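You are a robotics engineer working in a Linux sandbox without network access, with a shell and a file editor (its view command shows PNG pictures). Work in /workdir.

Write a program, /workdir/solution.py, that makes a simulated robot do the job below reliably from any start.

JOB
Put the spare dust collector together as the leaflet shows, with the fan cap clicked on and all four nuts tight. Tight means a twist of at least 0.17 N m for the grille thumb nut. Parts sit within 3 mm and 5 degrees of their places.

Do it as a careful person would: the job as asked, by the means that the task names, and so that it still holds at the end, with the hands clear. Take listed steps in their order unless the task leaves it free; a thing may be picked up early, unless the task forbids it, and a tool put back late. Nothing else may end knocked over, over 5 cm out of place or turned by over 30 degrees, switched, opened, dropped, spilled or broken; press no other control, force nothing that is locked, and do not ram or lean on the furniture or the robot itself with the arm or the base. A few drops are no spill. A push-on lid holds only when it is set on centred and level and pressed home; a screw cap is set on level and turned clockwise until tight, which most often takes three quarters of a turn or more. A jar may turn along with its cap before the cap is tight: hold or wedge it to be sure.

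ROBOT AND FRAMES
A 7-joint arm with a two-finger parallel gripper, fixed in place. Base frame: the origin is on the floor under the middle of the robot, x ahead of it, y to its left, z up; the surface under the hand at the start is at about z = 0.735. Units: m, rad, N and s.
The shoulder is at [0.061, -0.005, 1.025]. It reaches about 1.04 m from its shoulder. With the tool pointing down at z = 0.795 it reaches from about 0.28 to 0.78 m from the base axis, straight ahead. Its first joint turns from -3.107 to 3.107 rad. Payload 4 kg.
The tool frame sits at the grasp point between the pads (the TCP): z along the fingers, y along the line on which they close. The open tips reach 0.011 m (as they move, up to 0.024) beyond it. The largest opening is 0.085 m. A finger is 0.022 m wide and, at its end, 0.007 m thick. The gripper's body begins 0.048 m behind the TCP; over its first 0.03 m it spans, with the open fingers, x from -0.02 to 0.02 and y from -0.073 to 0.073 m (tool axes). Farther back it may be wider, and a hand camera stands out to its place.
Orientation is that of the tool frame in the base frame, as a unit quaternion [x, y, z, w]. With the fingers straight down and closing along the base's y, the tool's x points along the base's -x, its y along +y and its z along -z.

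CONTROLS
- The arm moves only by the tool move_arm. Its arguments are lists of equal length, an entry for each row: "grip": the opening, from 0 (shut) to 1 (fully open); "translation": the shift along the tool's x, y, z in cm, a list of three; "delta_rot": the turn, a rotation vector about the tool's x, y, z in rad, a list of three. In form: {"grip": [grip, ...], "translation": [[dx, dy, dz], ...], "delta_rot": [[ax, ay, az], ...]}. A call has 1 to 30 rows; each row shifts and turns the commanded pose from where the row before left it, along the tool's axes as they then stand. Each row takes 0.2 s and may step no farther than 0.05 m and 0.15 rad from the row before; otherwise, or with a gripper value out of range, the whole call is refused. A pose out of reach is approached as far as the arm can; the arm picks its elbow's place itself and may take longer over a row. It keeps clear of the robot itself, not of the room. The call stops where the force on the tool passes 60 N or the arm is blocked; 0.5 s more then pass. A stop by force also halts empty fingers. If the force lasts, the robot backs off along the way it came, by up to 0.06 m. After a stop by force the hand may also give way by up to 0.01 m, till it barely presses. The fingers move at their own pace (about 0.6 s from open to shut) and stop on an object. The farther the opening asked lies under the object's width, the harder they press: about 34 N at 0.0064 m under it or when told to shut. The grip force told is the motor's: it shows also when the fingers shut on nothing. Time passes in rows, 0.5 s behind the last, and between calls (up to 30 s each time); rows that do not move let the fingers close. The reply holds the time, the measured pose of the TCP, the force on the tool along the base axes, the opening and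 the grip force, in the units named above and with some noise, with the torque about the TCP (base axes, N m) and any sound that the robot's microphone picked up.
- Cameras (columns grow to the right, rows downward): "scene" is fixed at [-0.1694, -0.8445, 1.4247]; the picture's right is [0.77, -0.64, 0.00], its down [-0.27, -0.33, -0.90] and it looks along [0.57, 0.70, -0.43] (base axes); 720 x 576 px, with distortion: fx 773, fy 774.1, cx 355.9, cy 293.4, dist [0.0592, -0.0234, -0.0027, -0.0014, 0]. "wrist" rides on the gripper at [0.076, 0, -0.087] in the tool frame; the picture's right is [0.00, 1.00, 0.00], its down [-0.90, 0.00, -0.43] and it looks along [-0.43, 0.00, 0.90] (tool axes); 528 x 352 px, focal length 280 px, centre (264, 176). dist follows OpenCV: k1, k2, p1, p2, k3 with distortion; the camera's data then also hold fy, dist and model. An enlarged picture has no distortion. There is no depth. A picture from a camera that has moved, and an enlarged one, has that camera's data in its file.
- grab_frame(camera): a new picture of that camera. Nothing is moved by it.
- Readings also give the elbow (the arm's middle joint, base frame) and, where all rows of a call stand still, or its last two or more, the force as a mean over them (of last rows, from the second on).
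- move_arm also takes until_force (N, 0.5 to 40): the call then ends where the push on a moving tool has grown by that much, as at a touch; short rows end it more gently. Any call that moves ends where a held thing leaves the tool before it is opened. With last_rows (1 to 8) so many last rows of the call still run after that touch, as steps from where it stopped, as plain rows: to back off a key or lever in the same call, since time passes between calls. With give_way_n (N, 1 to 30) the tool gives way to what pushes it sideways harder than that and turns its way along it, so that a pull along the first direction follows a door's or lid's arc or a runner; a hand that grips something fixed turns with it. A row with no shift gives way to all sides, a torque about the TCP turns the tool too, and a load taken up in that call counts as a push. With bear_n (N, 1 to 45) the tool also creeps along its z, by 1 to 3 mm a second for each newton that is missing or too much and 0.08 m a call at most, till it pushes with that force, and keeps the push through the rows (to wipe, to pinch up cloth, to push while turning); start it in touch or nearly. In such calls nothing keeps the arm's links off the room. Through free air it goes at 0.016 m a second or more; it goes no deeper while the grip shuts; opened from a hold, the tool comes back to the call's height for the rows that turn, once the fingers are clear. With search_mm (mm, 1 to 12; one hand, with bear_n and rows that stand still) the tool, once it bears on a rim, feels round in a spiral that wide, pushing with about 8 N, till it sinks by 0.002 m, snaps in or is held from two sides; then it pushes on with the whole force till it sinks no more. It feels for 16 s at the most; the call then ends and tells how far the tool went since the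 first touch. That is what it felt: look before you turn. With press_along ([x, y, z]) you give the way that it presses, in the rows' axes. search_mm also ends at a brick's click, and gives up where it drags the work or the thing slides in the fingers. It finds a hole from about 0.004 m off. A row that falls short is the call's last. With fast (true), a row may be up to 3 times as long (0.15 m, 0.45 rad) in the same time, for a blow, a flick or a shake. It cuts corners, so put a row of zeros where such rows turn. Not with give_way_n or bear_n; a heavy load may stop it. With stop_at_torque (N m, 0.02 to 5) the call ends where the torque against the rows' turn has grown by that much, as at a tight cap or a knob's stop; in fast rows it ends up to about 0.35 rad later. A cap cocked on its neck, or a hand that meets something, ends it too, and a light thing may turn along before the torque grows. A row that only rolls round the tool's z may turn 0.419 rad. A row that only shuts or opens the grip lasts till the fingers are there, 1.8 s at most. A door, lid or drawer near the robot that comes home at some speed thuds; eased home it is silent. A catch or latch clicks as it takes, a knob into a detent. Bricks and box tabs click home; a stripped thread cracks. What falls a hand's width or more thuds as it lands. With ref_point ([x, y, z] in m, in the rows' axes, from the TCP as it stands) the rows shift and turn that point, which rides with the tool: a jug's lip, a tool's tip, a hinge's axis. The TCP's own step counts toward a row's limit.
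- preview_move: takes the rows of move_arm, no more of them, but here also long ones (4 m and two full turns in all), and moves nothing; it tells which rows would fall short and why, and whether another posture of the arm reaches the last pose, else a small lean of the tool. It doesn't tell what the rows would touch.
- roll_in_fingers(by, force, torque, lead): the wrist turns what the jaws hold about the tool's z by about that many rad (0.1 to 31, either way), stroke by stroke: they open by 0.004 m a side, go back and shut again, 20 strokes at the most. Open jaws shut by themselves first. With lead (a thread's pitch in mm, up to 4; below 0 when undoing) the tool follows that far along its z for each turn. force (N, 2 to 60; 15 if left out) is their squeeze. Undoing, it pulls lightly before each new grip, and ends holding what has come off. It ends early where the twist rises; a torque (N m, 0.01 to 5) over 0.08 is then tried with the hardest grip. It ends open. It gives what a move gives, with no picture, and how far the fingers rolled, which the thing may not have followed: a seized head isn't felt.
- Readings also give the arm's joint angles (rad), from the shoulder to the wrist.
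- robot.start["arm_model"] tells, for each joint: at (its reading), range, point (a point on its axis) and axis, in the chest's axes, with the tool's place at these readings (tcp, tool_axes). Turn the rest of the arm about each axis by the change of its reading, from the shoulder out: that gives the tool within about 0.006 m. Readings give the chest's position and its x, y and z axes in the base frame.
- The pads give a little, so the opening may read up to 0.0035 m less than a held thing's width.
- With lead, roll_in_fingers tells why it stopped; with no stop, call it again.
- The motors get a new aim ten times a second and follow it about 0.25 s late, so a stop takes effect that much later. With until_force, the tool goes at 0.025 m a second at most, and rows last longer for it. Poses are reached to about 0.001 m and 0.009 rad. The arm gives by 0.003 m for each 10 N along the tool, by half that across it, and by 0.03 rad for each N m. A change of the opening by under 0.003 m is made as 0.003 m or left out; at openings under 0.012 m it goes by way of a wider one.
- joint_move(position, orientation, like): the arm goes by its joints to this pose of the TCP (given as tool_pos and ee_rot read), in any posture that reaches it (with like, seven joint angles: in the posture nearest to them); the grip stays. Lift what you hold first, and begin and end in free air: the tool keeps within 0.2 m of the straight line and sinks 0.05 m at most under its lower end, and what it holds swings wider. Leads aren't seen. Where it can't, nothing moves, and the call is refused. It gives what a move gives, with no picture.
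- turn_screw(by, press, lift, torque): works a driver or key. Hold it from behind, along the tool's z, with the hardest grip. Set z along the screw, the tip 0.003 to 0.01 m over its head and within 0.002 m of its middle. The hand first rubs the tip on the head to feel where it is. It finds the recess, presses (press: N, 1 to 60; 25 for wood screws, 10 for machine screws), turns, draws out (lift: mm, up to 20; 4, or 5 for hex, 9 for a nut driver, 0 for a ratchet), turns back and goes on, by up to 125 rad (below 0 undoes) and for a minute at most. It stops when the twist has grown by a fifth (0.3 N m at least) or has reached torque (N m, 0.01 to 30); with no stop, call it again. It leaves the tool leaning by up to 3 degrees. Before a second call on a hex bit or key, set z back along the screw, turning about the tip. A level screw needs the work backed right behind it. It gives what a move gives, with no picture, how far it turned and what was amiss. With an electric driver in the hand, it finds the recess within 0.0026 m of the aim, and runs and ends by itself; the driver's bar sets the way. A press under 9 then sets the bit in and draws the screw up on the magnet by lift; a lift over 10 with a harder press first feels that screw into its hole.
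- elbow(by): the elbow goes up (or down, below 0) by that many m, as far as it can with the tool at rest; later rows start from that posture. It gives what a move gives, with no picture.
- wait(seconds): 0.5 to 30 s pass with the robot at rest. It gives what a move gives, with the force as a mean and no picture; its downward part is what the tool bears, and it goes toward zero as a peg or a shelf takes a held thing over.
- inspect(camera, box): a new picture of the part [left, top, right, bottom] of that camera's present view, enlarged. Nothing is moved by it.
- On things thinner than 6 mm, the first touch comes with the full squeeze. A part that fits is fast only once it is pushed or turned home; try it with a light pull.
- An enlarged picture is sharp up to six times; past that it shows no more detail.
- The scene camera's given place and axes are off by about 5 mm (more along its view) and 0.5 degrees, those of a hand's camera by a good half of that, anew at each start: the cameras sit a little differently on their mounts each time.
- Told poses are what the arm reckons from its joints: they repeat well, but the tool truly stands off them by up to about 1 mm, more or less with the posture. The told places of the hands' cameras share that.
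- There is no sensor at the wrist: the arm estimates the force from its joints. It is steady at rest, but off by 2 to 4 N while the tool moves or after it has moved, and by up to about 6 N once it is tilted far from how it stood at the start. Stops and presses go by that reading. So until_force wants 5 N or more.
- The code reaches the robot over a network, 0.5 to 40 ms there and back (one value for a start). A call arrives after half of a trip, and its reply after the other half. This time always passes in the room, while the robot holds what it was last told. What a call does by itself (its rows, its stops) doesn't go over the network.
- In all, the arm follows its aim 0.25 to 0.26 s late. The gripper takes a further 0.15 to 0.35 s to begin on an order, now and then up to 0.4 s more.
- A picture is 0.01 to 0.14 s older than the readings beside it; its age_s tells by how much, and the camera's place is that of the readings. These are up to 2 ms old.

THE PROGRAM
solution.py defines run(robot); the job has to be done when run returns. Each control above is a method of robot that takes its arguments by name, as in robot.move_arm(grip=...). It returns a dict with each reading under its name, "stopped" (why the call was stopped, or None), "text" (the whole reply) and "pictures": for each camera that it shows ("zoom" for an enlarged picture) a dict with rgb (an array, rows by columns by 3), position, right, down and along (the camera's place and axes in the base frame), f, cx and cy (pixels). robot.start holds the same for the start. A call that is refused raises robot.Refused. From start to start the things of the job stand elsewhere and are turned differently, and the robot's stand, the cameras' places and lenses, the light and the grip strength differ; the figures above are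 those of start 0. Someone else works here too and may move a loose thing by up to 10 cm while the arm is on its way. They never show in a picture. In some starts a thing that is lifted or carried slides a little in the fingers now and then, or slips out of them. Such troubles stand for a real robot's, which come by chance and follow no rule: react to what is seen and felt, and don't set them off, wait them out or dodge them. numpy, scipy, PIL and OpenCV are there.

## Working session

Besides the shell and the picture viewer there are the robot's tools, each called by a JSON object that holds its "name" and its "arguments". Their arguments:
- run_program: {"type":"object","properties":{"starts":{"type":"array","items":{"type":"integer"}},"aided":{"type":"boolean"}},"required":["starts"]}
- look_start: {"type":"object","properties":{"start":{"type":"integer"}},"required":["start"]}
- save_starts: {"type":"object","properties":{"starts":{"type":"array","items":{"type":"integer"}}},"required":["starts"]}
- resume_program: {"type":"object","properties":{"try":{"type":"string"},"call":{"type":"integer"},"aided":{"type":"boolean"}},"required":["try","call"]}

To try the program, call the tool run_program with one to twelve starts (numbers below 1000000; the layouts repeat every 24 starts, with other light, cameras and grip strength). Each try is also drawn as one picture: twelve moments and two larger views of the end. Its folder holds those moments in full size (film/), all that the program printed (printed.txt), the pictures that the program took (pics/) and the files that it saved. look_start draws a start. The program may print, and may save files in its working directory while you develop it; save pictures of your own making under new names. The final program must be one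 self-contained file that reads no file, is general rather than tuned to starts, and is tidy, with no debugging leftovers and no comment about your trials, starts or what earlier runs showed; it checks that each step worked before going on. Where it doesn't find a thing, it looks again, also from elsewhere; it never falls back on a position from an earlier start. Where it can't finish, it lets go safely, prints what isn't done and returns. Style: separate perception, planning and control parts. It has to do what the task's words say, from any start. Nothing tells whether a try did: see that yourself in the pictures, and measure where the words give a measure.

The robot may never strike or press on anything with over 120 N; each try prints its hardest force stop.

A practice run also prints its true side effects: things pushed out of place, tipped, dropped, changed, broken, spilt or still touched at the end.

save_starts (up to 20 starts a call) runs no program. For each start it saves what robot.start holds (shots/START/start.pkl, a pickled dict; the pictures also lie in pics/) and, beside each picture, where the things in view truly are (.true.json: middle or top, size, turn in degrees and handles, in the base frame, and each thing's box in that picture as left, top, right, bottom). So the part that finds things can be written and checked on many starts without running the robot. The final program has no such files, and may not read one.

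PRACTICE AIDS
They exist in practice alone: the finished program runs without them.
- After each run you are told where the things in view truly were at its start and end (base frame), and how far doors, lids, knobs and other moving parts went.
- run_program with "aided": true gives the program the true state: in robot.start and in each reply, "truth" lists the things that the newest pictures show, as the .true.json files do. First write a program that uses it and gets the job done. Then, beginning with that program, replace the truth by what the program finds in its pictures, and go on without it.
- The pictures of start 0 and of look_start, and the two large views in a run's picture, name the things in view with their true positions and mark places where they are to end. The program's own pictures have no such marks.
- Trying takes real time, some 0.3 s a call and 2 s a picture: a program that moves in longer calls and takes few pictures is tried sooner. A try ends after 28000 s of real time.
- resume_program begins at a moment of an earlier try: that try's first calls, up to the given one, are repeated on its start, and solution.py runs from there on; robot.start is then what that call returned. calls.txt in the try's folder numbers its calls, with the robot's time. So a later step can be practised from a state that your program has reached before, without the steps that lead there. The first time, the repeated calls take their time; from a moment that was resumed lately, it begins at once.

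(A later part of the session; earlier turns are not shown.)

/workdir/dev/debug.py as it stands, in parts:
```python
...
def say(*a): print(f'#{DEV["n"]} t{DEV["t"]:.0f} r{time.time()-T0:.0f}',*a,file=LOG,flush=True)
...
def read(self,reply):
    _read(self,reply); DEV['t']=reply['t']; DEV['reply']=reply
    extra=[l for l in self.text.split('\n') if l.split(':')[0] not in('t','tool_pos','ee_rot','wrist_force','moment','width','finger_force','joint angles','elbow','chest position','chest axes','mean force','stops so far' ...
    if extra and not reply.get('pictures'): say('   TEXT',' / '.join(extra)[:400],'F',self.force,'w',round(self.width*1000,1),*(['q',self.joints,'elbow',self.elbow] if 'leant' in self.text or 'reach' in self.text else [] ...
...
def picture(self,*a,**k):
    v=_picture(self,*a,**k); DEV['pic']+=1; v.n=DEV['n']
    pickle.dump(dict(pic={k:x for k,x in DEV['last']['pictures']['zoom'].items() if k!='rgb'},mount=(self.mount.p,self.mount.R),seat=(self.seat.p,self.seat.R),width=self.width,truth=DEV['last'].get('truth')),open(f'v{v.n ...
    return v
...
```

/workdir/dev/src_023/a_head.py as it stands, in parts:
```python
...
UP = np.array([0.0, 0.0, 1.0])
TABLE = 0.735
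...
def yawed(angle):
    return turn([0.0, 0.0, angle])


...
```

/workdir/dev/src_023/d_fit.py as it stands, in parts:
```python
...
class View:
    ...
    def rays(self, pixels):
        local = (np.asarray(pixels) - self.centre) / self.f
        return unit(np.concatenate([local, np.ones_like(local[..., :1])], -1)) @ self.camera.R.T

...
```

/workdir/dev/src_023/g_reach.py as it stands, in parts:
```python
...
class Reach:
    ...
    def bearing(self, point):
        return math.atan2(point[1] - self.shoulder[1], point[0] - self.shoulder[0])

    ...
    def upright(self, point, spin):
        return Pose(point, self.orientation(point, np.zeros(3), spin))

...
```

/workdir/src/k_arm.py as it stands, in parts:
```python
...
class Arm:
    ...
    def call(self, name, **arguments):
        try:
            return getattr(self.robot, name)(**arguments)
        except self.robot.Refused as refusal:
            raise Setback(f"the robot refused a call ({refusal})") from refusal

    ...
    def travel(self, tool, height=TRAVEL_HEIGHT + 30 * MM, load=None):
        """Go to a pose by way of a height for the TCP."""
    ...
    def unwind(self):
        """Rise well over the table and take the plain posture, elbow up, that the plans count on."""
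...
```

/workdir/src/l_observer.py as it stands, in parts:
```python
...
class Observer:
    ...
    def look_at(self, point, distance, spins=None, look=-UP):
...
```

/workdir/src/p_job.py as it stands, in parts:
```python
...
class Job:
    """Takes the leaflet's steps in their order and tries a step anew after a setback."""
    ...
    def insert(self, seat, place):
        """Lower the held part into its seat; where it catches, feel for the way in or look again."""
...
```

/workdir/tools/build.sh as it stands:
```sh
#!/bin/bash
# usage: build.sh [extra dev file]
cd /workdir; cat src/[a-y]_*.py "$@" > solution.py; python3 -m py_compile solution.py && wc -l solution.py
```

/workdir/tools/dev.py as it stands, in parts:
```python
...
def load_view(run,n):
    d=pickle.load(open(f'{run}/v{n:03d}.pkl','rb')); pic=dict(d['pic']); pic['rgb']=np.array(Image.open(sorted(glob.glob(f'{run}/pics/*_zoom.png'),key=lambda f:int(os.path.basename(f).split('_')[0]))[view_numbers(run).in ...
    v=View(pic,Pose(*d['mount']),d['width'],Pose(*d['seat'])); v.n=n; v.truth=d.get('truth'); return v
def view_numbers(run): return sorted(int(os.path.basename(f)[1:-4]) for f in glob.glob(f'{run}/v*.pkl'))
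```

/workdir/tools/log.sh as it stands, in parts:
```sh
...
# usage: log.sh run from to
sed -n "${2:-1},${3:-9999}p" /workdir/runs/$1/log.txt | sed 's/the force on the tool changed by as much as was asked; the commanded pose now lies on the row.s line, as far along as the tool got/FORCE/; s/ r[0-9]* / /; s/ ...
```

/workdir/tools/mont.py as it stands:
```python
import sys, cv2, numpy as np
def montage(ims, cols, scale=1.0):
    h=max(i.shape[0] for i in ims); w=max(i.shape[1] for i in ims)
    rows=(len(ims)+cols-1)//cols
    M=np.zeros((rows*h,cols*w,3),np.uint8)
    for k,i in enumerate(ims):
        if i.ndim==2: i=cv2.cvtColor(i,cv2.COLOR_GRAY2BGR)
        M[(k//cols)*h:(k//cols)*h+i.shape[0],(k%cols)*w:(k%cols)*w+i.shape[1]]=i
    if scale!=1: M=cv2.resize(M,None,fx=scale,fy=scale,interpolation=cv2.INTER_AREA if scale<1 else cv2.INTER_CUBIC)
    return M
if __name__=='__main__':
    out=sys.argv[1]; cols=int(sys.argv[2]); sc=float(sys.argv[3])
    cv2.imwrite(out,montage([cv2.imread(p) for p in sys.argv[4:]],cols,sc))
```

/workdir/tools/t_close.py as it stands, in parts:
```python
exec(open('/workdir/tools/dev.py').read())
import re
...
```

View /workdir/view/a.png

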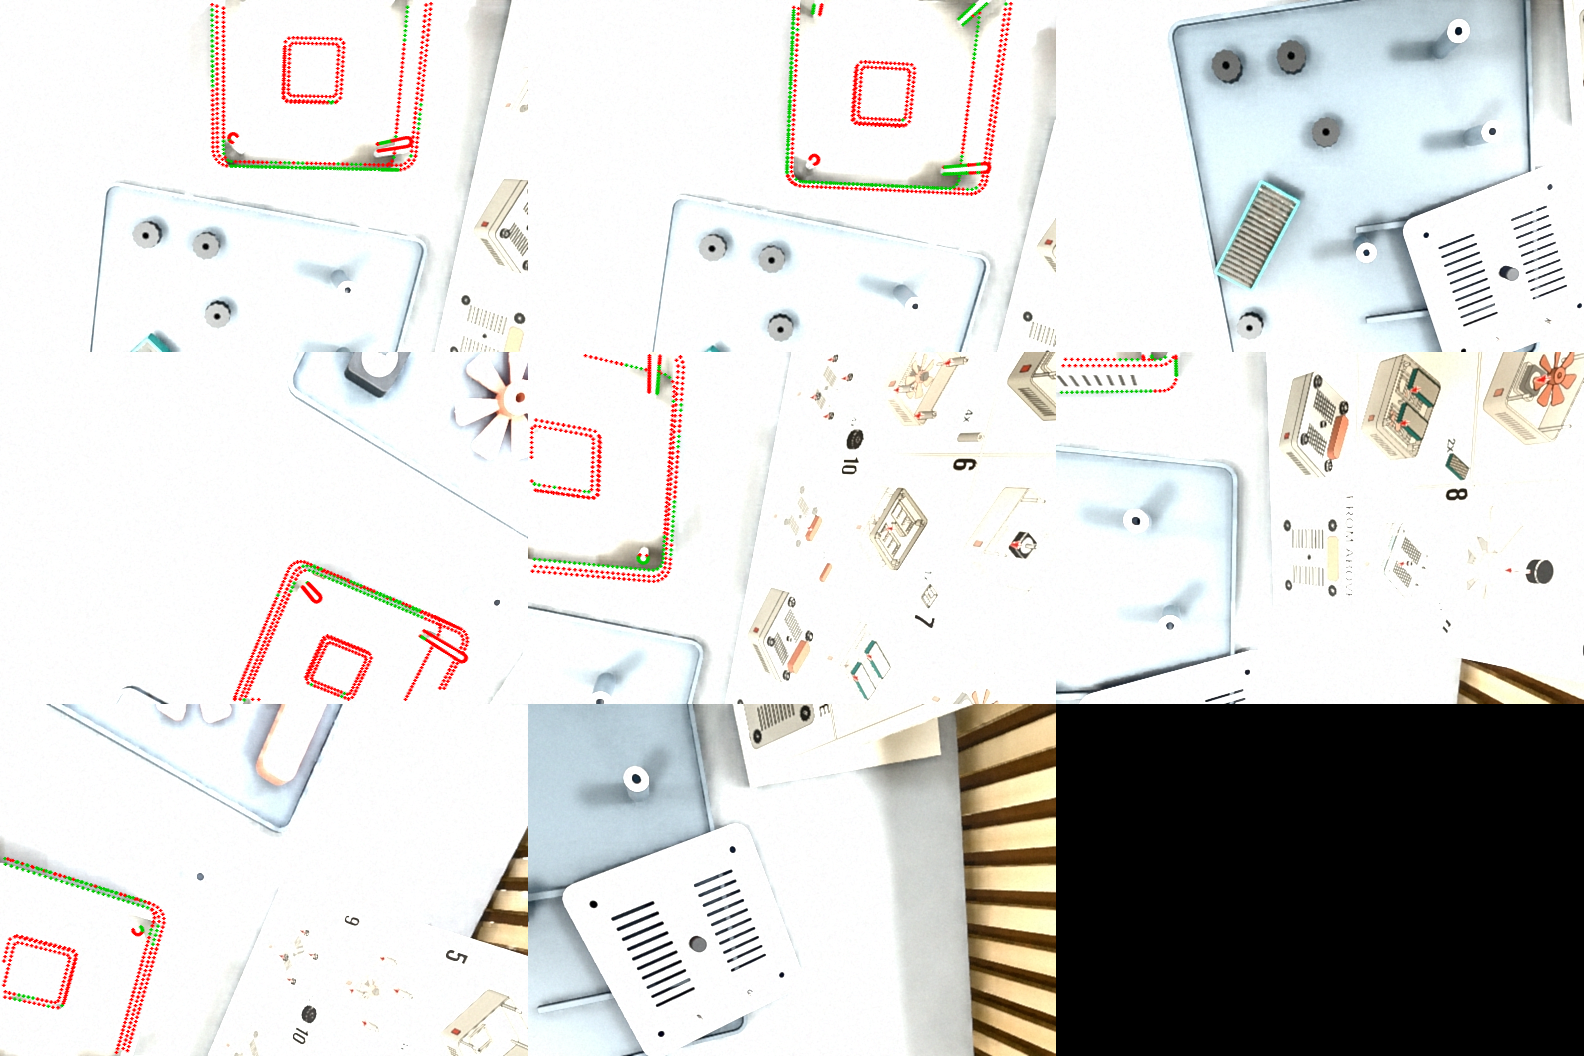

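```bash
cd /workdir; cat > tools/t_96.py <<'E'
exec(open('/workdir/tools/dev.py').read())
run='runs/024_start96'; ims=[]
for n in view_numbers(run)[::3][:16]:
    v=load_view(run,n); im=np.ascontiguousarray(v.image[...,::-1].astype(np.uint8))
    sat=(v.image.min(2)>250).mean()
    cv2.putText(im,f'{n} sat {sat:.2f} cam {np.round(v.camera.p,2)} look {np.round(v.rays(v.size/2),2)}',(4,14),0,0.45,(255,0,255),1,cv2.LINE_AA)
    ims.append(im)
cv2.imwrite('view/a.png',montage(ims,4,0.75))
for r in sorted(glob.glob('runs/024_start*')):
    fs=sorted(glob.glob(r+'/pics/*_zoom.png'))[:25]
    print(r,np.round([(cv2.imread(f).min(2)>250).mean() for f in fs],2)[:25].max())
E
python3 tools/t_96.py; ls shots 2>/dev/null | tr '\n' ' '; ls runs/024_start96/pics | head -4
```

```text
runs/024_start101 0.0
runs/024_start102 0.0
runs/024_start104 0.0
runs/024_start105 0.18
runs/024_start106 0.08
runs/024_start110 0.05
runs/024_start96 0.92
runs/024_start97 0.03
0 1 10 11 12 13 14 15 16 17 18 19 2 20 21 22 23 3 4 5 6 7 8 9 000_scene.json
000_scene.png
000_wrist.json
000_wrist.png
```

View /workdir/view/a.png

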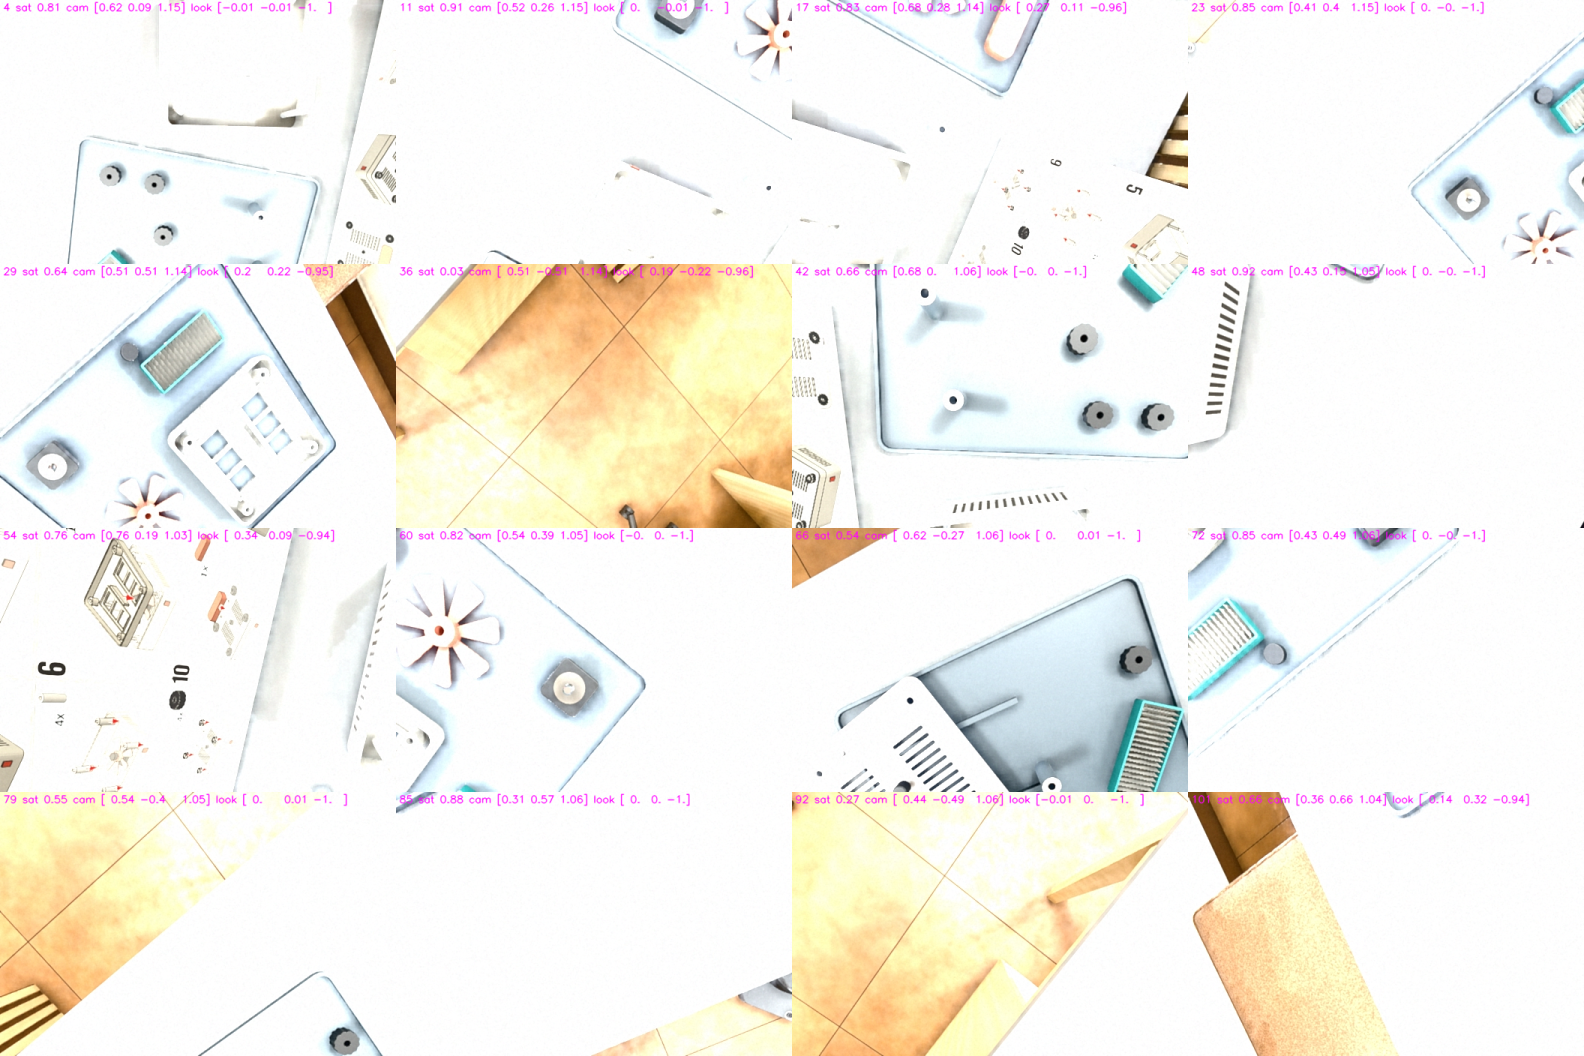

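```bash
cd /workdir; python3 - <<'E'
import cv2,glob,numpy as np,sys
sys.path.insert(0,'tools')
from mont import montage
ims=[]
for r in (96,105,106,97):
    for c in ('wrist','scene'):
        im=cv2.imread(f'runs/024_start{r}/pics/000_{c}.png'); print(r,c,im.mean(),(im.min(2)>250).mean())
        ims.append(cv2.resize(im,(528,352 if c=='wrist' else 422)))
cv2.imwrite('view/a.png',montage(ims,4,0.75))
for s in range(24):
    im=cv2.imread(f'shots/{s}/pics/000_wrist.png'); print(s,int(im.mean()),int(np.percentile(im.mean(2),90)),round(float((im.min(2)>250).mean()),2),end=' | ')
E
ls runs/024_start96/pics | head -20 | tr '\n' ' '; cat runs/024_start96/pics/$(ls runs/024_start96/pics | grep zoom.json | head -1)
```

```text
96 wrist 230.1099668560606 0.6541085571625345
96 scene 152.18682725694444 0.0
105 wrist 190.9780636621901 0.019606577134986227
105 scene 195.0799230002572 0.16657503858024691
106 wrist 194.56195836202937 0.008259082300275482
106 scene 168.80075311856996 2.8935185185185186e-05
97 wrist 192.2079441431359 0.11092996728650138
97 scene 188.40942161779836 0.056633391203703705
0 179 229 0.0 | 1 168 229 0.0 | 2 161 204 0.0 | 3 180 242 0.01 | 4 174 231 0.01 | 5 191 254 0.14 | 6 174 235 0.0 | 7 195 248 0.04 | 8 170 225 0.0 | 9 158 215 0.0 | 10 191 243 0.01 | 11 174 231 0.0 | 12 201 255 0.27 | 13 175 219 0.0 | 14 182 240 0.01 | 15 167 225 0.0 | 16 175 233 0.0 | 17 152 214 0.0 | 18 171 219 0.0 | 19 199 254 0.26 | 20 170 229 0.0 | 21 184 240 0.0 | 22 163 210 0.0 | 23 177 239 0.01 | 000_scene.json 000_scene.png 000_wrist.json 000_wrist.png 005_zoom.json 005_zoom.png 008_zoom.json 008_zoom.png 011_zoom.json 011_zoom.png 013_zoom.json 013_zoom.png 015_zoom.json 015_zoom.png 018_zoom.json 018_zoom.png 020_zoom.json 020_zoom.png 023_zoom.json 023_zoom.png {"position": [0.6238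, 0.0861, 1.1548], "right": [0.9884, 0.1514, -0.0091], "down": [0.1495, -0.9626, 0.2263], "along": [0.0255, -0.2251, -0.974], "f": 439.2, "cx": 264.0, "cy": 276.6, "age_s": 0.063}
```

View /workdir/view/a.png

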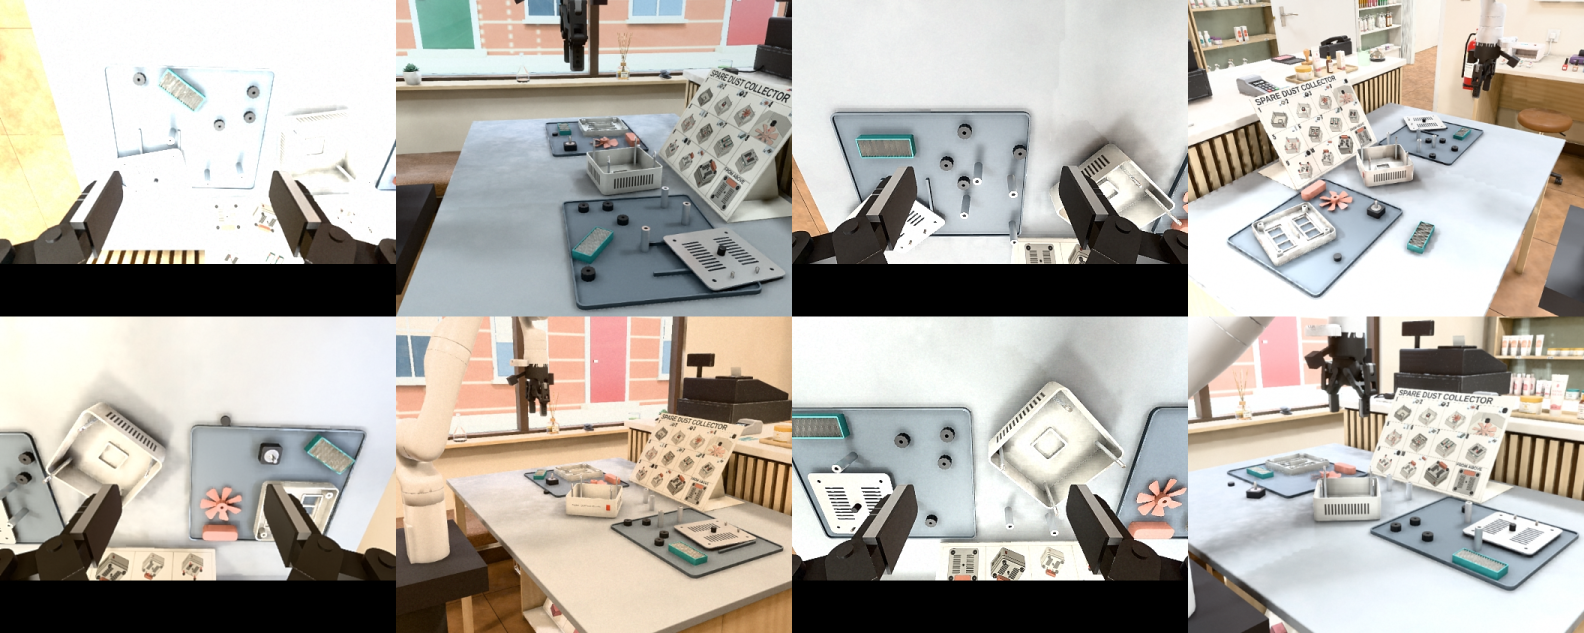

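```bash
cd /workdir; cat > dev/glare.py <<'E'

# ---- dev harness: exposure against box and slant ----
def harness(job):
    a,o=job.arm,job.observer
    t=[t for t in a.robot.start['truth'] if 'housing' in t['name']][0]; c=np.array(t['centre'])
    a.unwind()
    o.look_at(c,0.42,(1.57,-1.57))
    a.picture(); a.picture([c],0.12); a.picture([c],0.06); a.picture([c],0.02)
    a.call('wait',seconds=5); a.picture([c],0.12)
    for slant in (0.3,0.55,0.8):
        for k in range(4):
            d=yawed(job.reach.bearing(c)+k*math.pi/2)[:,0]
            if o.look_at(c,0.36,None,math.sin(slant)*d-math.cos(slant)*UP):
                v=a.picture([c],0.12); say('SLANT',v.n,slant,k,np.round(v.rays(v.size/2),2))
    for h in (0.2,0.13):
        a.travel(job.reach.upright(np.r_[c[:2],TABLE+h],1.5)); v=a.picture([c],0.1); v=a.picture([c],0.03); say('NEAR',v.n)
Job.do=harness
E
tools/build.sh dev/debug.py dev/glare.py
```

```text
2299 solution.py
```

{"name": "run_program", "arguments": {"starts": [96], "aided": true}}

```text
start 96: the program ran to its end; ended at 52 s after 41 calls; force stops 0; side effects: none; picture: runs/025_start96/film.png
truly, at the start (base frame, m): dust collector housing middle [0.65, 0.175, 0.784], turned -173.0 degrees; fan motor middle [0.539, 0.423, 0.76], turned -89.0 degrees; fan wheel middle [0.656, 0.455, 0.747], turned -35.0 degrees; spacer sleeve middle [0.708, 0.003, 0.764], turned 108.0 degrees; spacer sleeve middle [0.727, -0.074, 0.764], turned 99.0 degrees; spacer sleeve middle [0.726, 0.304, 0.76], turned 115.0 degrees; spacer sleeve middle [0.614, -0.155, 0.764], turned 71.0 degrees; filter frame middle [0.681, 0.615, 0.75], turned -89.0 degrees; pleated filter middle [0.539, 0.615, 0.747], turned 1.0 degrees; pleated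 filter middle [0.519, -0.131, 0.747], turned -38.0 degrees; slotted grille middle [0.745, -0.202, 0.756], turned -169.0 degrees; wrist rest middle [0.751, 0.449, 0.751], turned -89.0 degrees; fan cap middle [0.502, 0.568, 0.744], turned 144.0 degrees; grille thumb nut middle [0.578, 0.016, 0.746], turned -92.0 degrees; grille thumb nut middle [0.597, -0.05, 0.746], turned 73.0 degrees; grille thumb nut middle [0.522, 0.017, 0.746], turned -92.0 degrees
truly, at the end (base frame, m): dust collector housing middle [0.65, 0.175, 0.784], turned -173.0 degrees; fan motor middle [0.539, 0.423, 0.76], turned -89.0 degrees; fan wheel middle [0.656, 0.455, 0.747], turned -35.0 degrees; spacer sleeve middle [0.708, 0.003, 0.764], turned 108.0 degrees; spacer sleeve middle [0.727, -0.074, 0.764], turned 99.0 degrees; spacer sleeve middle [0.726, 0.304, 0.76], turned 115.0 degrees; spacer sleeve middle [0.614, -0.155, 0.764], turned 71.0 degrees; filter frame middle [0.681, 0.615, 0.75], turned -89.0 degrees; pleated filter middle [0.539, 0.615, 0.747], turned 1.0 degrees; pleated filter middle [0.519, -0.131, 0.747], turned -38.0 degrees; slotted grille middle [0.745, -0.202, 0.756], turned -169.0 degrees; wrist rest middle [0.751, 0.449, 0.751], turned -89.0 degrees; fan cap middle [0.502, 0.568, 0.744], turned 144.0 degrees; grille thumb nut middle [0.578, 0.016, 0.746], turned -92.0 degrees; grille thumb nut middle [0.597, -0.05, 0.746], turned 73.0 degrees; grille thumb nut middle [0.522, 0.017, 0.746], turned -92.0 degrees
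Not done: motor, fan wheel, fan cap, spacer sleeve, spacer sleeve, spacer sleeve, spacer sleeve, filter frame, filter, filter, grille, thumb nut, thumb nut, thumb nut, thumb nut, wrist rest.
```

```bash
cd /workdir; grep "SLANT\|NEAR" runs/025_start96/log.txt | cut -d' ' -f4- | tr '\n' ';'; python3 - <<'E'
import cv2,glob,numpy as np,sys
sys.path.insert(0,'tools')
from mont import montage
ims=[]
for f in sorted(glob.glob('runs/025_start96/pics/*_zoom.png')):
    im=cv2.imread(f); cv2.putText(im,f'{f[-12:-9]} {im.mean():.0f}',(4,24),0,0.9,(255,0,255),2,cv2.LINE_AA); ims.append(im)
cv2.imwrite('view/a.png',montage(ims,5,0.6))
E
```

```text
SLANT 11 0.3 0 [ 0.28  0.08 -0.96];SLANT 13 0.3 1 [-0.09  0.29 -0.95];SLANT 15 0.3 2 [-0.06 -0.02 -1.  ];SLANT 17 0.3 3 [ 0.08 -0.28 -0.96];SLANT 19 0.55 0 [ 0.35  0.1  -0.93];SLANT 21 0.55 1 [-0.1   0.52 -0.85];SLANT 23 0.55 2 [-0.07 -0.02 -1.  ];SLANT 25 0.55 3 [ 0.15 -0.5  -0.85];SLANT 27 0.8 0 [ 0.35  0.11 -0.93];SLANT 29 0.8 1 [-0.08  0.72 -0.69];SLANT 31 0.8 2 [-0.02 -0.   -1.  ];SLANT 33 0.8 3 [ 0.2  -0.69 -0.7 ];NEAR 36;NEAR 39;
```

View /workdir/view/a.png

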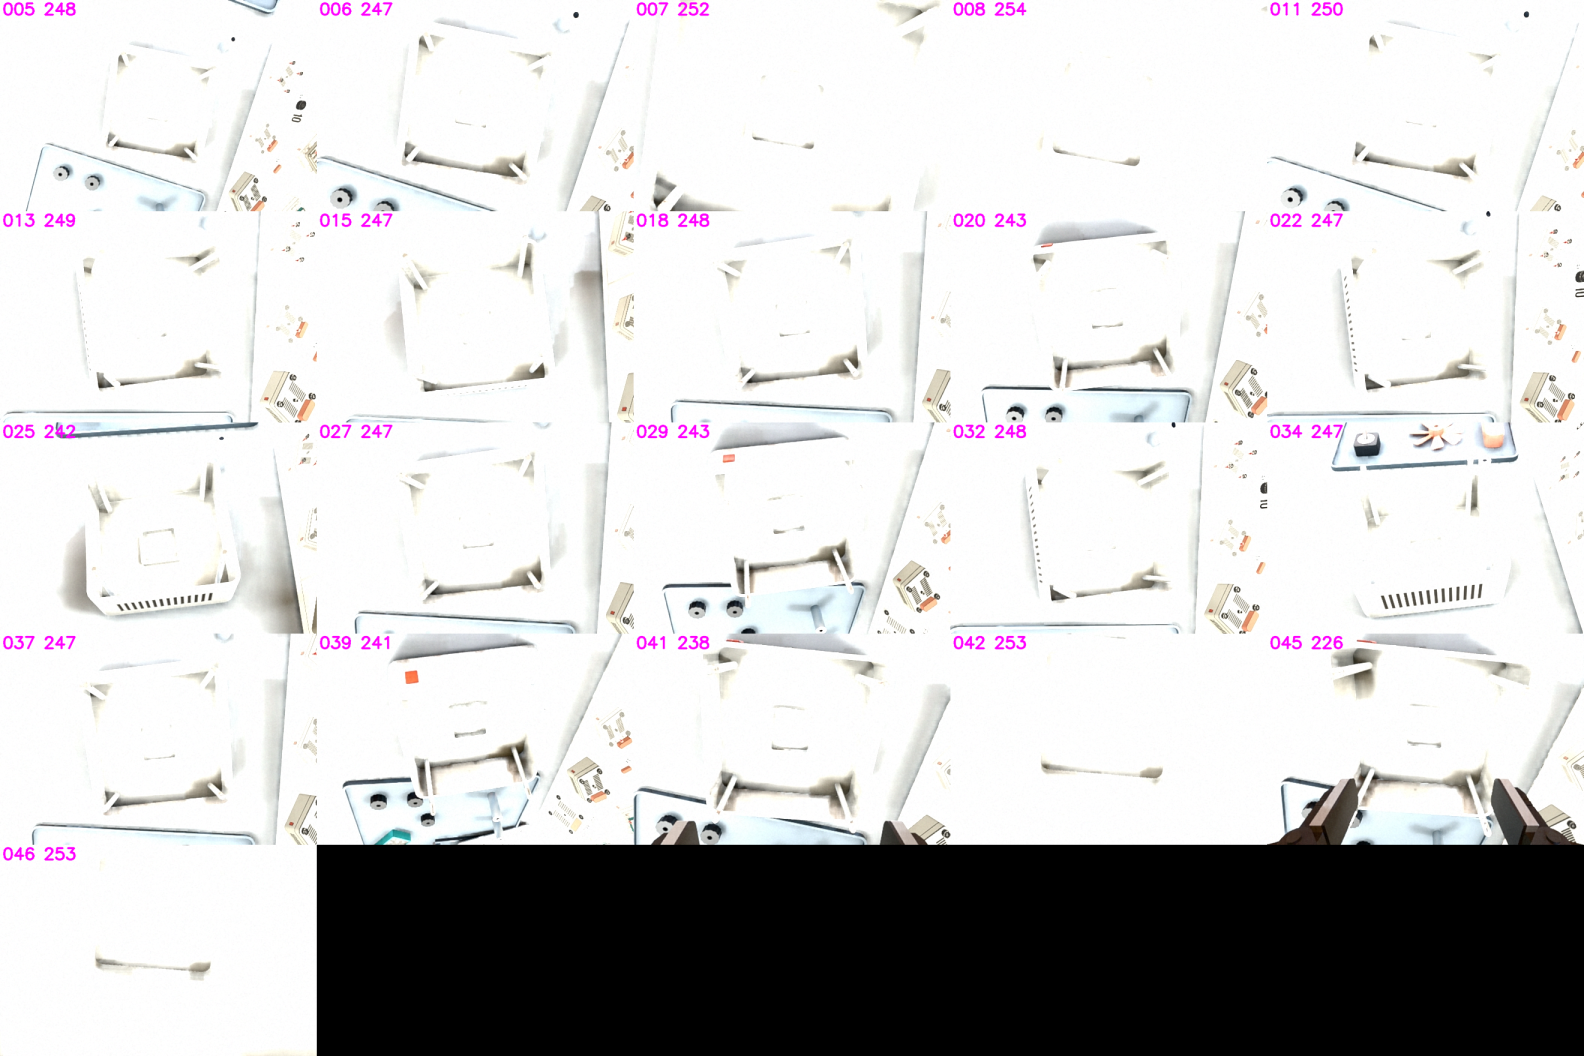

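{"name": "save_starts", "arguments": {"starts": [200,201,202,203,204,205,206,207,208,209,210,211,212,213,214,215,216,217,218,219]}}

```text
shots/200: start.pkl, pics/000_scene.true.json, pics/000_wrist.true.json
shots/201: start.pkl, pics/000_scene.true.json, pics/000_wrist.true.json
shots/202: start.pkl, pics/000_scene.true.json, pics/000_wrist.true.json
shots/203: start.pkl, pics/000_scene.true.json, pics/000_wrist.true.json
shots/204: start.pkl, pics/000_scene.true.json, pics/000_wrist.true.json
shots/205: start.pkl, pics/000_scene.true.json, pics/000_wrist.true.json
shots/206: start.pkl, pics/000_scene.true.json, pics/000_wrist.true.json
shots/207: start.pkl, pics/000_scene.true.json, pics/000_wrist.true.json
shots/208: start.pkl, pics/000_scene.true.json, pics/000_wrist.true.json
shots/209: start.pkl, pics/000_scene.true.json, pics/000_wrist.true.json
shots/210: start.pkl, pics/000_scene.true.json, pics/000_wrist.true.json
shots/211: start.pkl, pics/000_scene.true.json, pics/000_wrist.true.json
shots/212: start.pkl, pics/000_scene.true.json, pics/000_wrist.true.json
shots/213: start.pkl, pics/000_scene.true.json, pics/000_wrist.true.json
shots/214: start.pkl, pics/000_scene.true.json, pics/000_wrist.true.json
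shots/215: start.pkl, pics/000_scene.true.json, pics/000_wrist.true.json
shots/216: start.pkl, pics/000_scene.true.json, pics/000_wrist.true.json
shots/217: start.pkl, pics/000_scene.true.json, pics/000_wrist.true.json
shots/218: start.pkl, pics/000_scene.true.json, pics/000_wrist.true.json
shots/219: start.pkl, pics/000_scene.true.json, pics/000_wrist.true.json
```

{"name": "save_starts", "arguments": {"starts": [220,221,222,223,224,225,226,227,228,229,230,231,232,233,234,235,236,237,238,239]}}

```text
shots/220: start.pkl, pics/000_scene.true.json, pics/000_wrist.true.json
shots/221: start.pkl, pics/000_scene.true.json, pics/000_wrist.true.json
shots/222: start.pkl, pics/000_scene.true.json, pics/000_wrist.true.json
shots/223: start.pkl, pics/000_scene.true.json, pics/000_wrist.true.json
shots/224: start.pkl, pics/000_scene.true.json, pics/000_wrist.true.json
shots/225: start.pkl, pics/000_scene.true.json, pics/000_wrist.true.json
shots/226: start.pkl, pics/000_scene.true.json, pics/000_wrist.true.json
shots/227: start.pkl, pics/000_scene.true.json, pics/000_wrist.true.json
shots/228: start.pkl, pics/000_scene.true.json, pics/000_wrist.true.json
shots/229: start.pkl, pics/000_scene.true.json, pics/000_wrist.true.json
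shots/230: start.pkl, pics/000_scene.true.json, pics/000_wrist.true.json
shots/231: start.pkl, pics/000_scene.true.json, pics/000_wrist.true.json
shots/232: start.pkl, pics/000_scene.true.json, pics/000_wrist.true.json
shots/233: start.pkl, pics/000_scene.true.json, pics/000_wrist.true.json
shots/234: start.pkl, pics/000_scene.true.json, pics/000_wrist.true.json
shots/235: start.pkl, pics/000_scene.true.json, pics/000_wrist.true.json
shots/236: start.pkl, pics/000_scene.true.json, pics/000_wrist.true.json
shots/237: start.pkl, pics/000_scene.true.json, pics/000_wrist.true.json
shots/238: start.pkl, pics/000_scene.true.json, pics/000_wrist.true.json
shots/239: start.pkl, pics/000_scene.true.json, pics/000_wrist.true.json
```

{"name": "save_starts", "arguments": {"starts": [240,241,242,243,244,245,246,247,248,249,250,251,252,253,254,255,256,257,258,259]}}

```text
shots/240: start.pkl, pics/000_scene.true.json, pics/000_wrist.true.json
shots/241: start.pkl, pics/000_scene.true.json, pics/000_wrist.true.json
shots/242: start.pkl, pics/000_scene.true.json, pics/000_wrist.true.json
shots/243: start.pkl, pics/000_scene.true.json, pics/000_wrist.true.json
shots/244: start.pkl, pics/000_scene.true.json, pics/000_wrist.true.json
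shots/245: start.pkl, pics/000_scene.true.json, pics/000_wrist.true.json
shots/246: start.pkl, pics/000_scene.true.json, pics/000_wrist.true.json
shots/247: start.pkl, pics/000_scene.true.json, pics/000_wrist.true.json
shots/248: start.pkl, pics/000_scene.true.json, pics/000_wrist.true.json
shots/249: start.pkl, pics/000_scene.true.json, pics/000_wrist.true.json
shots/250: start.pkl, pics/000_scene.true.json, pics/000_wrist.true.json
shots/251: start.pkl, pics/000_scene.true.json, pics/000_wrist.true.json
shots/252: start.pkl, pics/000_scene.true.json, pics/000_wrist.true.json
shots/253: start.pkl, pics/000_scene.true.json, pics/000_wrist.true.json
shots/254: start.pkl, pics/000_scene.true.json, pics/000_wrist.true.json
shots/255: start.pkl, pics/000_scene.true.json, pics/000_wrist.true.json
shots/256: start.pkl, pics/000_scene.true.json, pics/000_wrist.true.json
shots/257: start.pkl, pics/000_scene.true.json, pics/000_wrist.true.json
shots/258: start.pkl, pics/000_scene.true.json, pics/000_wrist.true.json
shots/259: start.pkl, pics/000_scene.true.json, pics/000_wrist.true.json
```

```bash
cd /workdir; python3 - <<'E'
import cv2,glob,numpy as np,sys,os
sys.path.insert(0,'tools')
from mont import montage
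rows=[]
for d in glob.glob('shots/*'):
    im=cv2.imread(d+'/pics/000_wrist.png'); rows.append((float((im.min(2)>250).mean()),float(im.mean()),os.path.basename(d),im))
rows.sort(key=lambda r:(-round(r[0],2),-r[1]))
print([(r[2],round(r[0],2),int(r[1])) for r in rows[:22]],len(rows)); print([(r[2],int(r[1])) for r in rows[-6:]])
ims=[]
for r in rows[:12]+rows[-4:]:
    im=r[3].copy(); cv2.putText(im,f'{r[2]} {r[0]:.2f}',(4,24),0,0.9,(255,0,255),2,cv2.LINE_AA); ims.append(im)
cv2.imwrite('view/a.png',montage(ims,4,0.75))
E
```

```text
[('205', 0.35, 195), ('12', 0.27, 201), ('19', 0.26, 199), ('241', 0.19, 198), ('214', 0.17, 201), ('5', 0.14, 191), ('218', 0.11, 184), ('244', 0.08, 195), ('211', 0.08, 194), ('206', 0.08, 193), ('246', 0.08, 193), ('222', 0.06, 193), ('7', 0.04, 195), ('216', 0.03, 192), ('258', 0.03, 192), ('240', 0.03, 191), ('226', 0.02, 200), ('10', 0.01, 191), ('202', 0.01, 188), ('236', 0.01, 186), ('14', 0.01, 182), ('3', 0.01, 180)] 84
[('209', 152), ('223', 152), ('17', 152), ('212', 151), ('203', 150), ('255', 148)]
```

View /workdir/view/a.png

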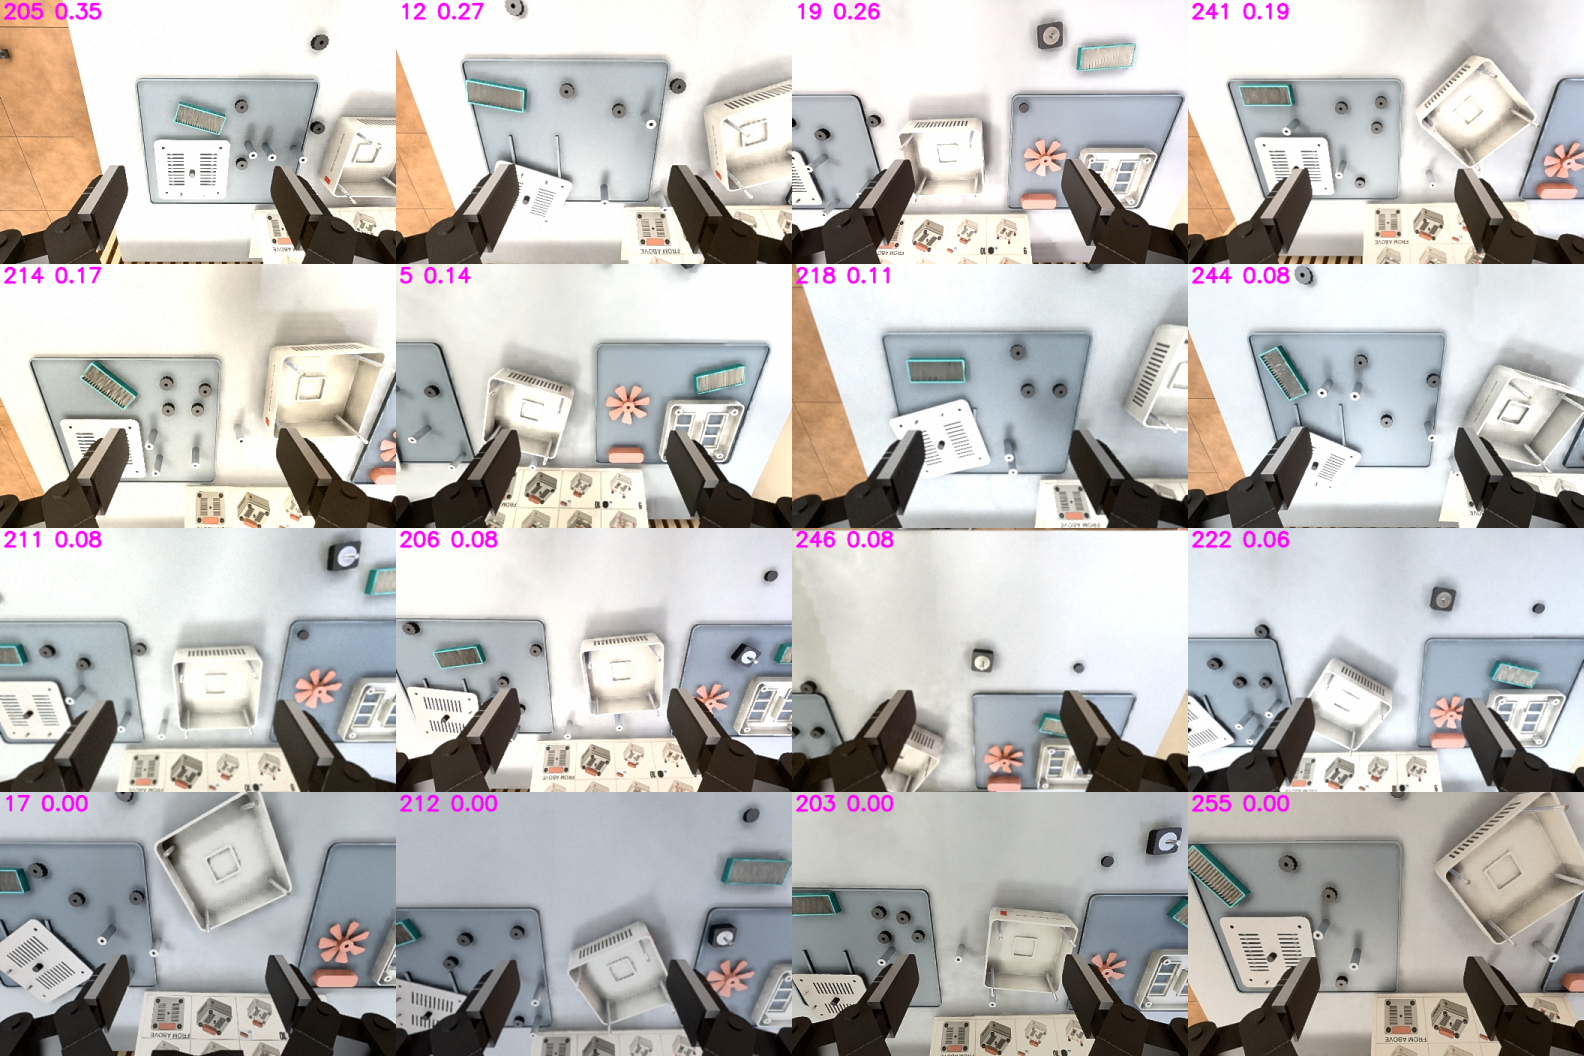

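```bash
cd /workdir; for r in 106 97 101 105 110; do grep -B9 "UPSET fan w" runs/024_start$r/log.txt | grep -v "match\|elbow" | sed 's/the force on the tool changed by as much as was asked; the commanded pose now lies on the row.s line, as far along as the tool got/FORCE/; s/ r[0-9]* / /; s/  */ /g' | cut -c1-150; done; grep -B9 "UPSET filter" runs/024_start106/log.txt | sed 's/ r[0-9]* / /; s/  */ /g' | cut -c1-150;  ls runs/024_start106/m14*.jpg runs/024_start106/m13*.jpg; sed -n 143,152p runs/024_start106/calls.txt | cut -c1-220
```

```text
#127 t188 trace False filter near [400.26 259.62 750.29] TRUE [411. 248. 8.] foot 0 yaw 155.0 tilt 0
#129 t192 CLOSE v129 filter tilt 0
#136 t209 take fan wheel from tilt 0 pitch 55 skew 0 at [0. 0.] w 26.1 ff 18.3 in-hand offset [-0.14 0.08 0.82] [0.05 0.09 0. ] q [ 0.98 1.18 0.35 1.3
#143 t222 lower left -0.9 F [ 1.6 -2.2 -1.7] lateral [-0.03 -0.22]
#146 t227 UPSET fan wheel 126 0 [401.7 -117.6 95.3 y-90.0 t126.1]
#104 t171 trace False spacer sleeve near [ 387.94 -110.89 751.93] TRUE [ 414. -129. 8.] foot -3 yaw 150.0 tilt 90
#106 t174 CLOSE v106 spacer sleeve tilt 90
#113 t189 take fan wheel from tilt 0 pitch 62 skew 0 at [0. 0.] w 26.0 ff 21.3 in-hand offset [ 0. 0.33 -0.63] [-0. 0. -0.] q [ 0.09 1.46 -0.18 0.66 -
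#119 t199 lower left -1.2 F [ 1.1 -0.7 -1.5] lateral [-0.06 -0.46]
#122 t204 UPSET fan wheel 126 0 [377.1 208.6 78.5 y30.0 t126.1]
#50 t76 put_back 
#58 t85 trace True fan cap near [346.58 271.7 741.52] [346.7 271.0 0.7 y3.2 t1.5] mid [346.86 270.92 5.63] TRUE [347. 271. 5.] foot 0 yaw -57.0 tilt 0
#66 t102 take fan wheel from tilt 1 pitch 62 skew 0 at [0. 0.] w 26.0 ff 16.6 in-hand offset [ 0.33 -0.19 -0. ] [-0.21 -0.37 -0. ] q [ 1.06 1.19 0.16 
#73 t115 lower left -0.8 F [0.6 0.6 0.6] lateral [-0.18 0.09]
#76 t120 UPSET fan wheel 126 0 [441.6 176.7 78.5 y150.0 t126.1]
#216 t352 trace False spacer sleeve near [ 497.88 -210.43 753.93] TRUE [ 492. -211. 8.] foot 0 yaw 150.0 tilt 90
#218 t355 CLOSE v218 spacer sleeve tilt 90
#226 t371 take fan wheel from tilt 1 pitch 62 skew 0 at [0. 0.] w 26.1 ff 17.0 in-hand offset [ 0.35 -0.61 0.7 ] [-0.46 -0.26 -0. ] q [ 0.84 1.35 0.26
#232 t382 lower left -2.0 F [-2. 0. 1.2] lateral [-0.05 0.13]
#235 t387 UPSET fan wheel 126 0 [439.4 25.6 78.5 y-30.0 t126.1]
#225 t377 CLOSE v225 motor tilt 90
#233 t393 take fan wheel from tilt 0 pitch 62 skew 0 at [0. 0.] w 25.9 ff 17.4 in-hand offset [ 0.3 -0.53 0.1 ] [-0.22 -0.13 0. ] q [ 0.98 1.46 0.31 0
#240 t407 lower left -1.2 F [ 1.4 1.5 -0.3] lateral [-0.57 0.35]
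#243 t412 UPSET fan wheel 126 0 [394.9 134.3 78.5 y180.0 t126.1]
#97 t139 trace True motor near [386.94 503.11 763.93] [432.9 474.5 19.2 y-119.7 t90.1] mid [414.47 484.93 19.14] TRUE [413. 485. 20.] foot 0 yaw 150.0
#99 t142 CLOSE v99 motor tilt 90
#102 t153 elbow {'by': 0.04973670065182351} swivel 0.72 -> 0.23 [-0.06 1.03 0.89] [-0.3 0.91 0.33] moved 0.8 dt 1.9
#103 t153 match v103 filter: sup 0.97 share 0.81 d [ 0.7 -0.32 1.06] [ 0.1 -0.02 -0.03] surprise 0.5 [603.8 -317.3 4.9 y0.1 t0.5]
#106 t157 match v106 filter: sup 0.96 share 1.00 d [-0.15 1.72 -0.26] [-0.26 0.26 0.02] surprise 6.1 [603.6 -315.6 4.6 y0.1 t0.2]
#108 t160 take filter from tilt 1 pitch 0 skew 0 at [0. 0.] w 39.9 ff 17.9 in-hand offset [-0. -0.44 -0.74] [-0.37 0. -0. ] q [-0.39 1.03 0.31 1.11 -0
#110 t161 match v110 filter: sup 0.97 share 0.91 d [ 0.06 0.91 -0.43] [0.15 0.5 0.09] surprise 2.6 [604.1 -315.4 25.3 y-0.0 t0.2]
#113 t169 match v113 filter: sup 0.75 share 0.91 d [ 5.17 -3.69 -1.4 ] [0.47 0.06 1.21] surprise 20.6 [407.7 246.6 98.0 y150.7 t79.9]
#115 t172 lower left -1.2 F [-1.4 -1.4 -3.5] lateral [0.79 0.04]
#118 t177 UPSET filter 80 1 [401.6 249.9 69.2 y150.0 t80.2]
runs/024_start106/m132_wheel.jpg
runs/024_start106/m135_wheel.jpg
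runs/024_start106/m138_wheel.jpg
runs/024_start106/m141_wheel.jpg
143 222.2 s move_arm
144 223.3 s move_arm
145 225.8 s move_arm
146 227.1 s move_arm
147 228.2 s move_arm
148 234.7 s move_arm
149 235.8 s move_arm
150 237.9 s elbow
151 237.9 s inspect
152 239.9 s move_arm
```

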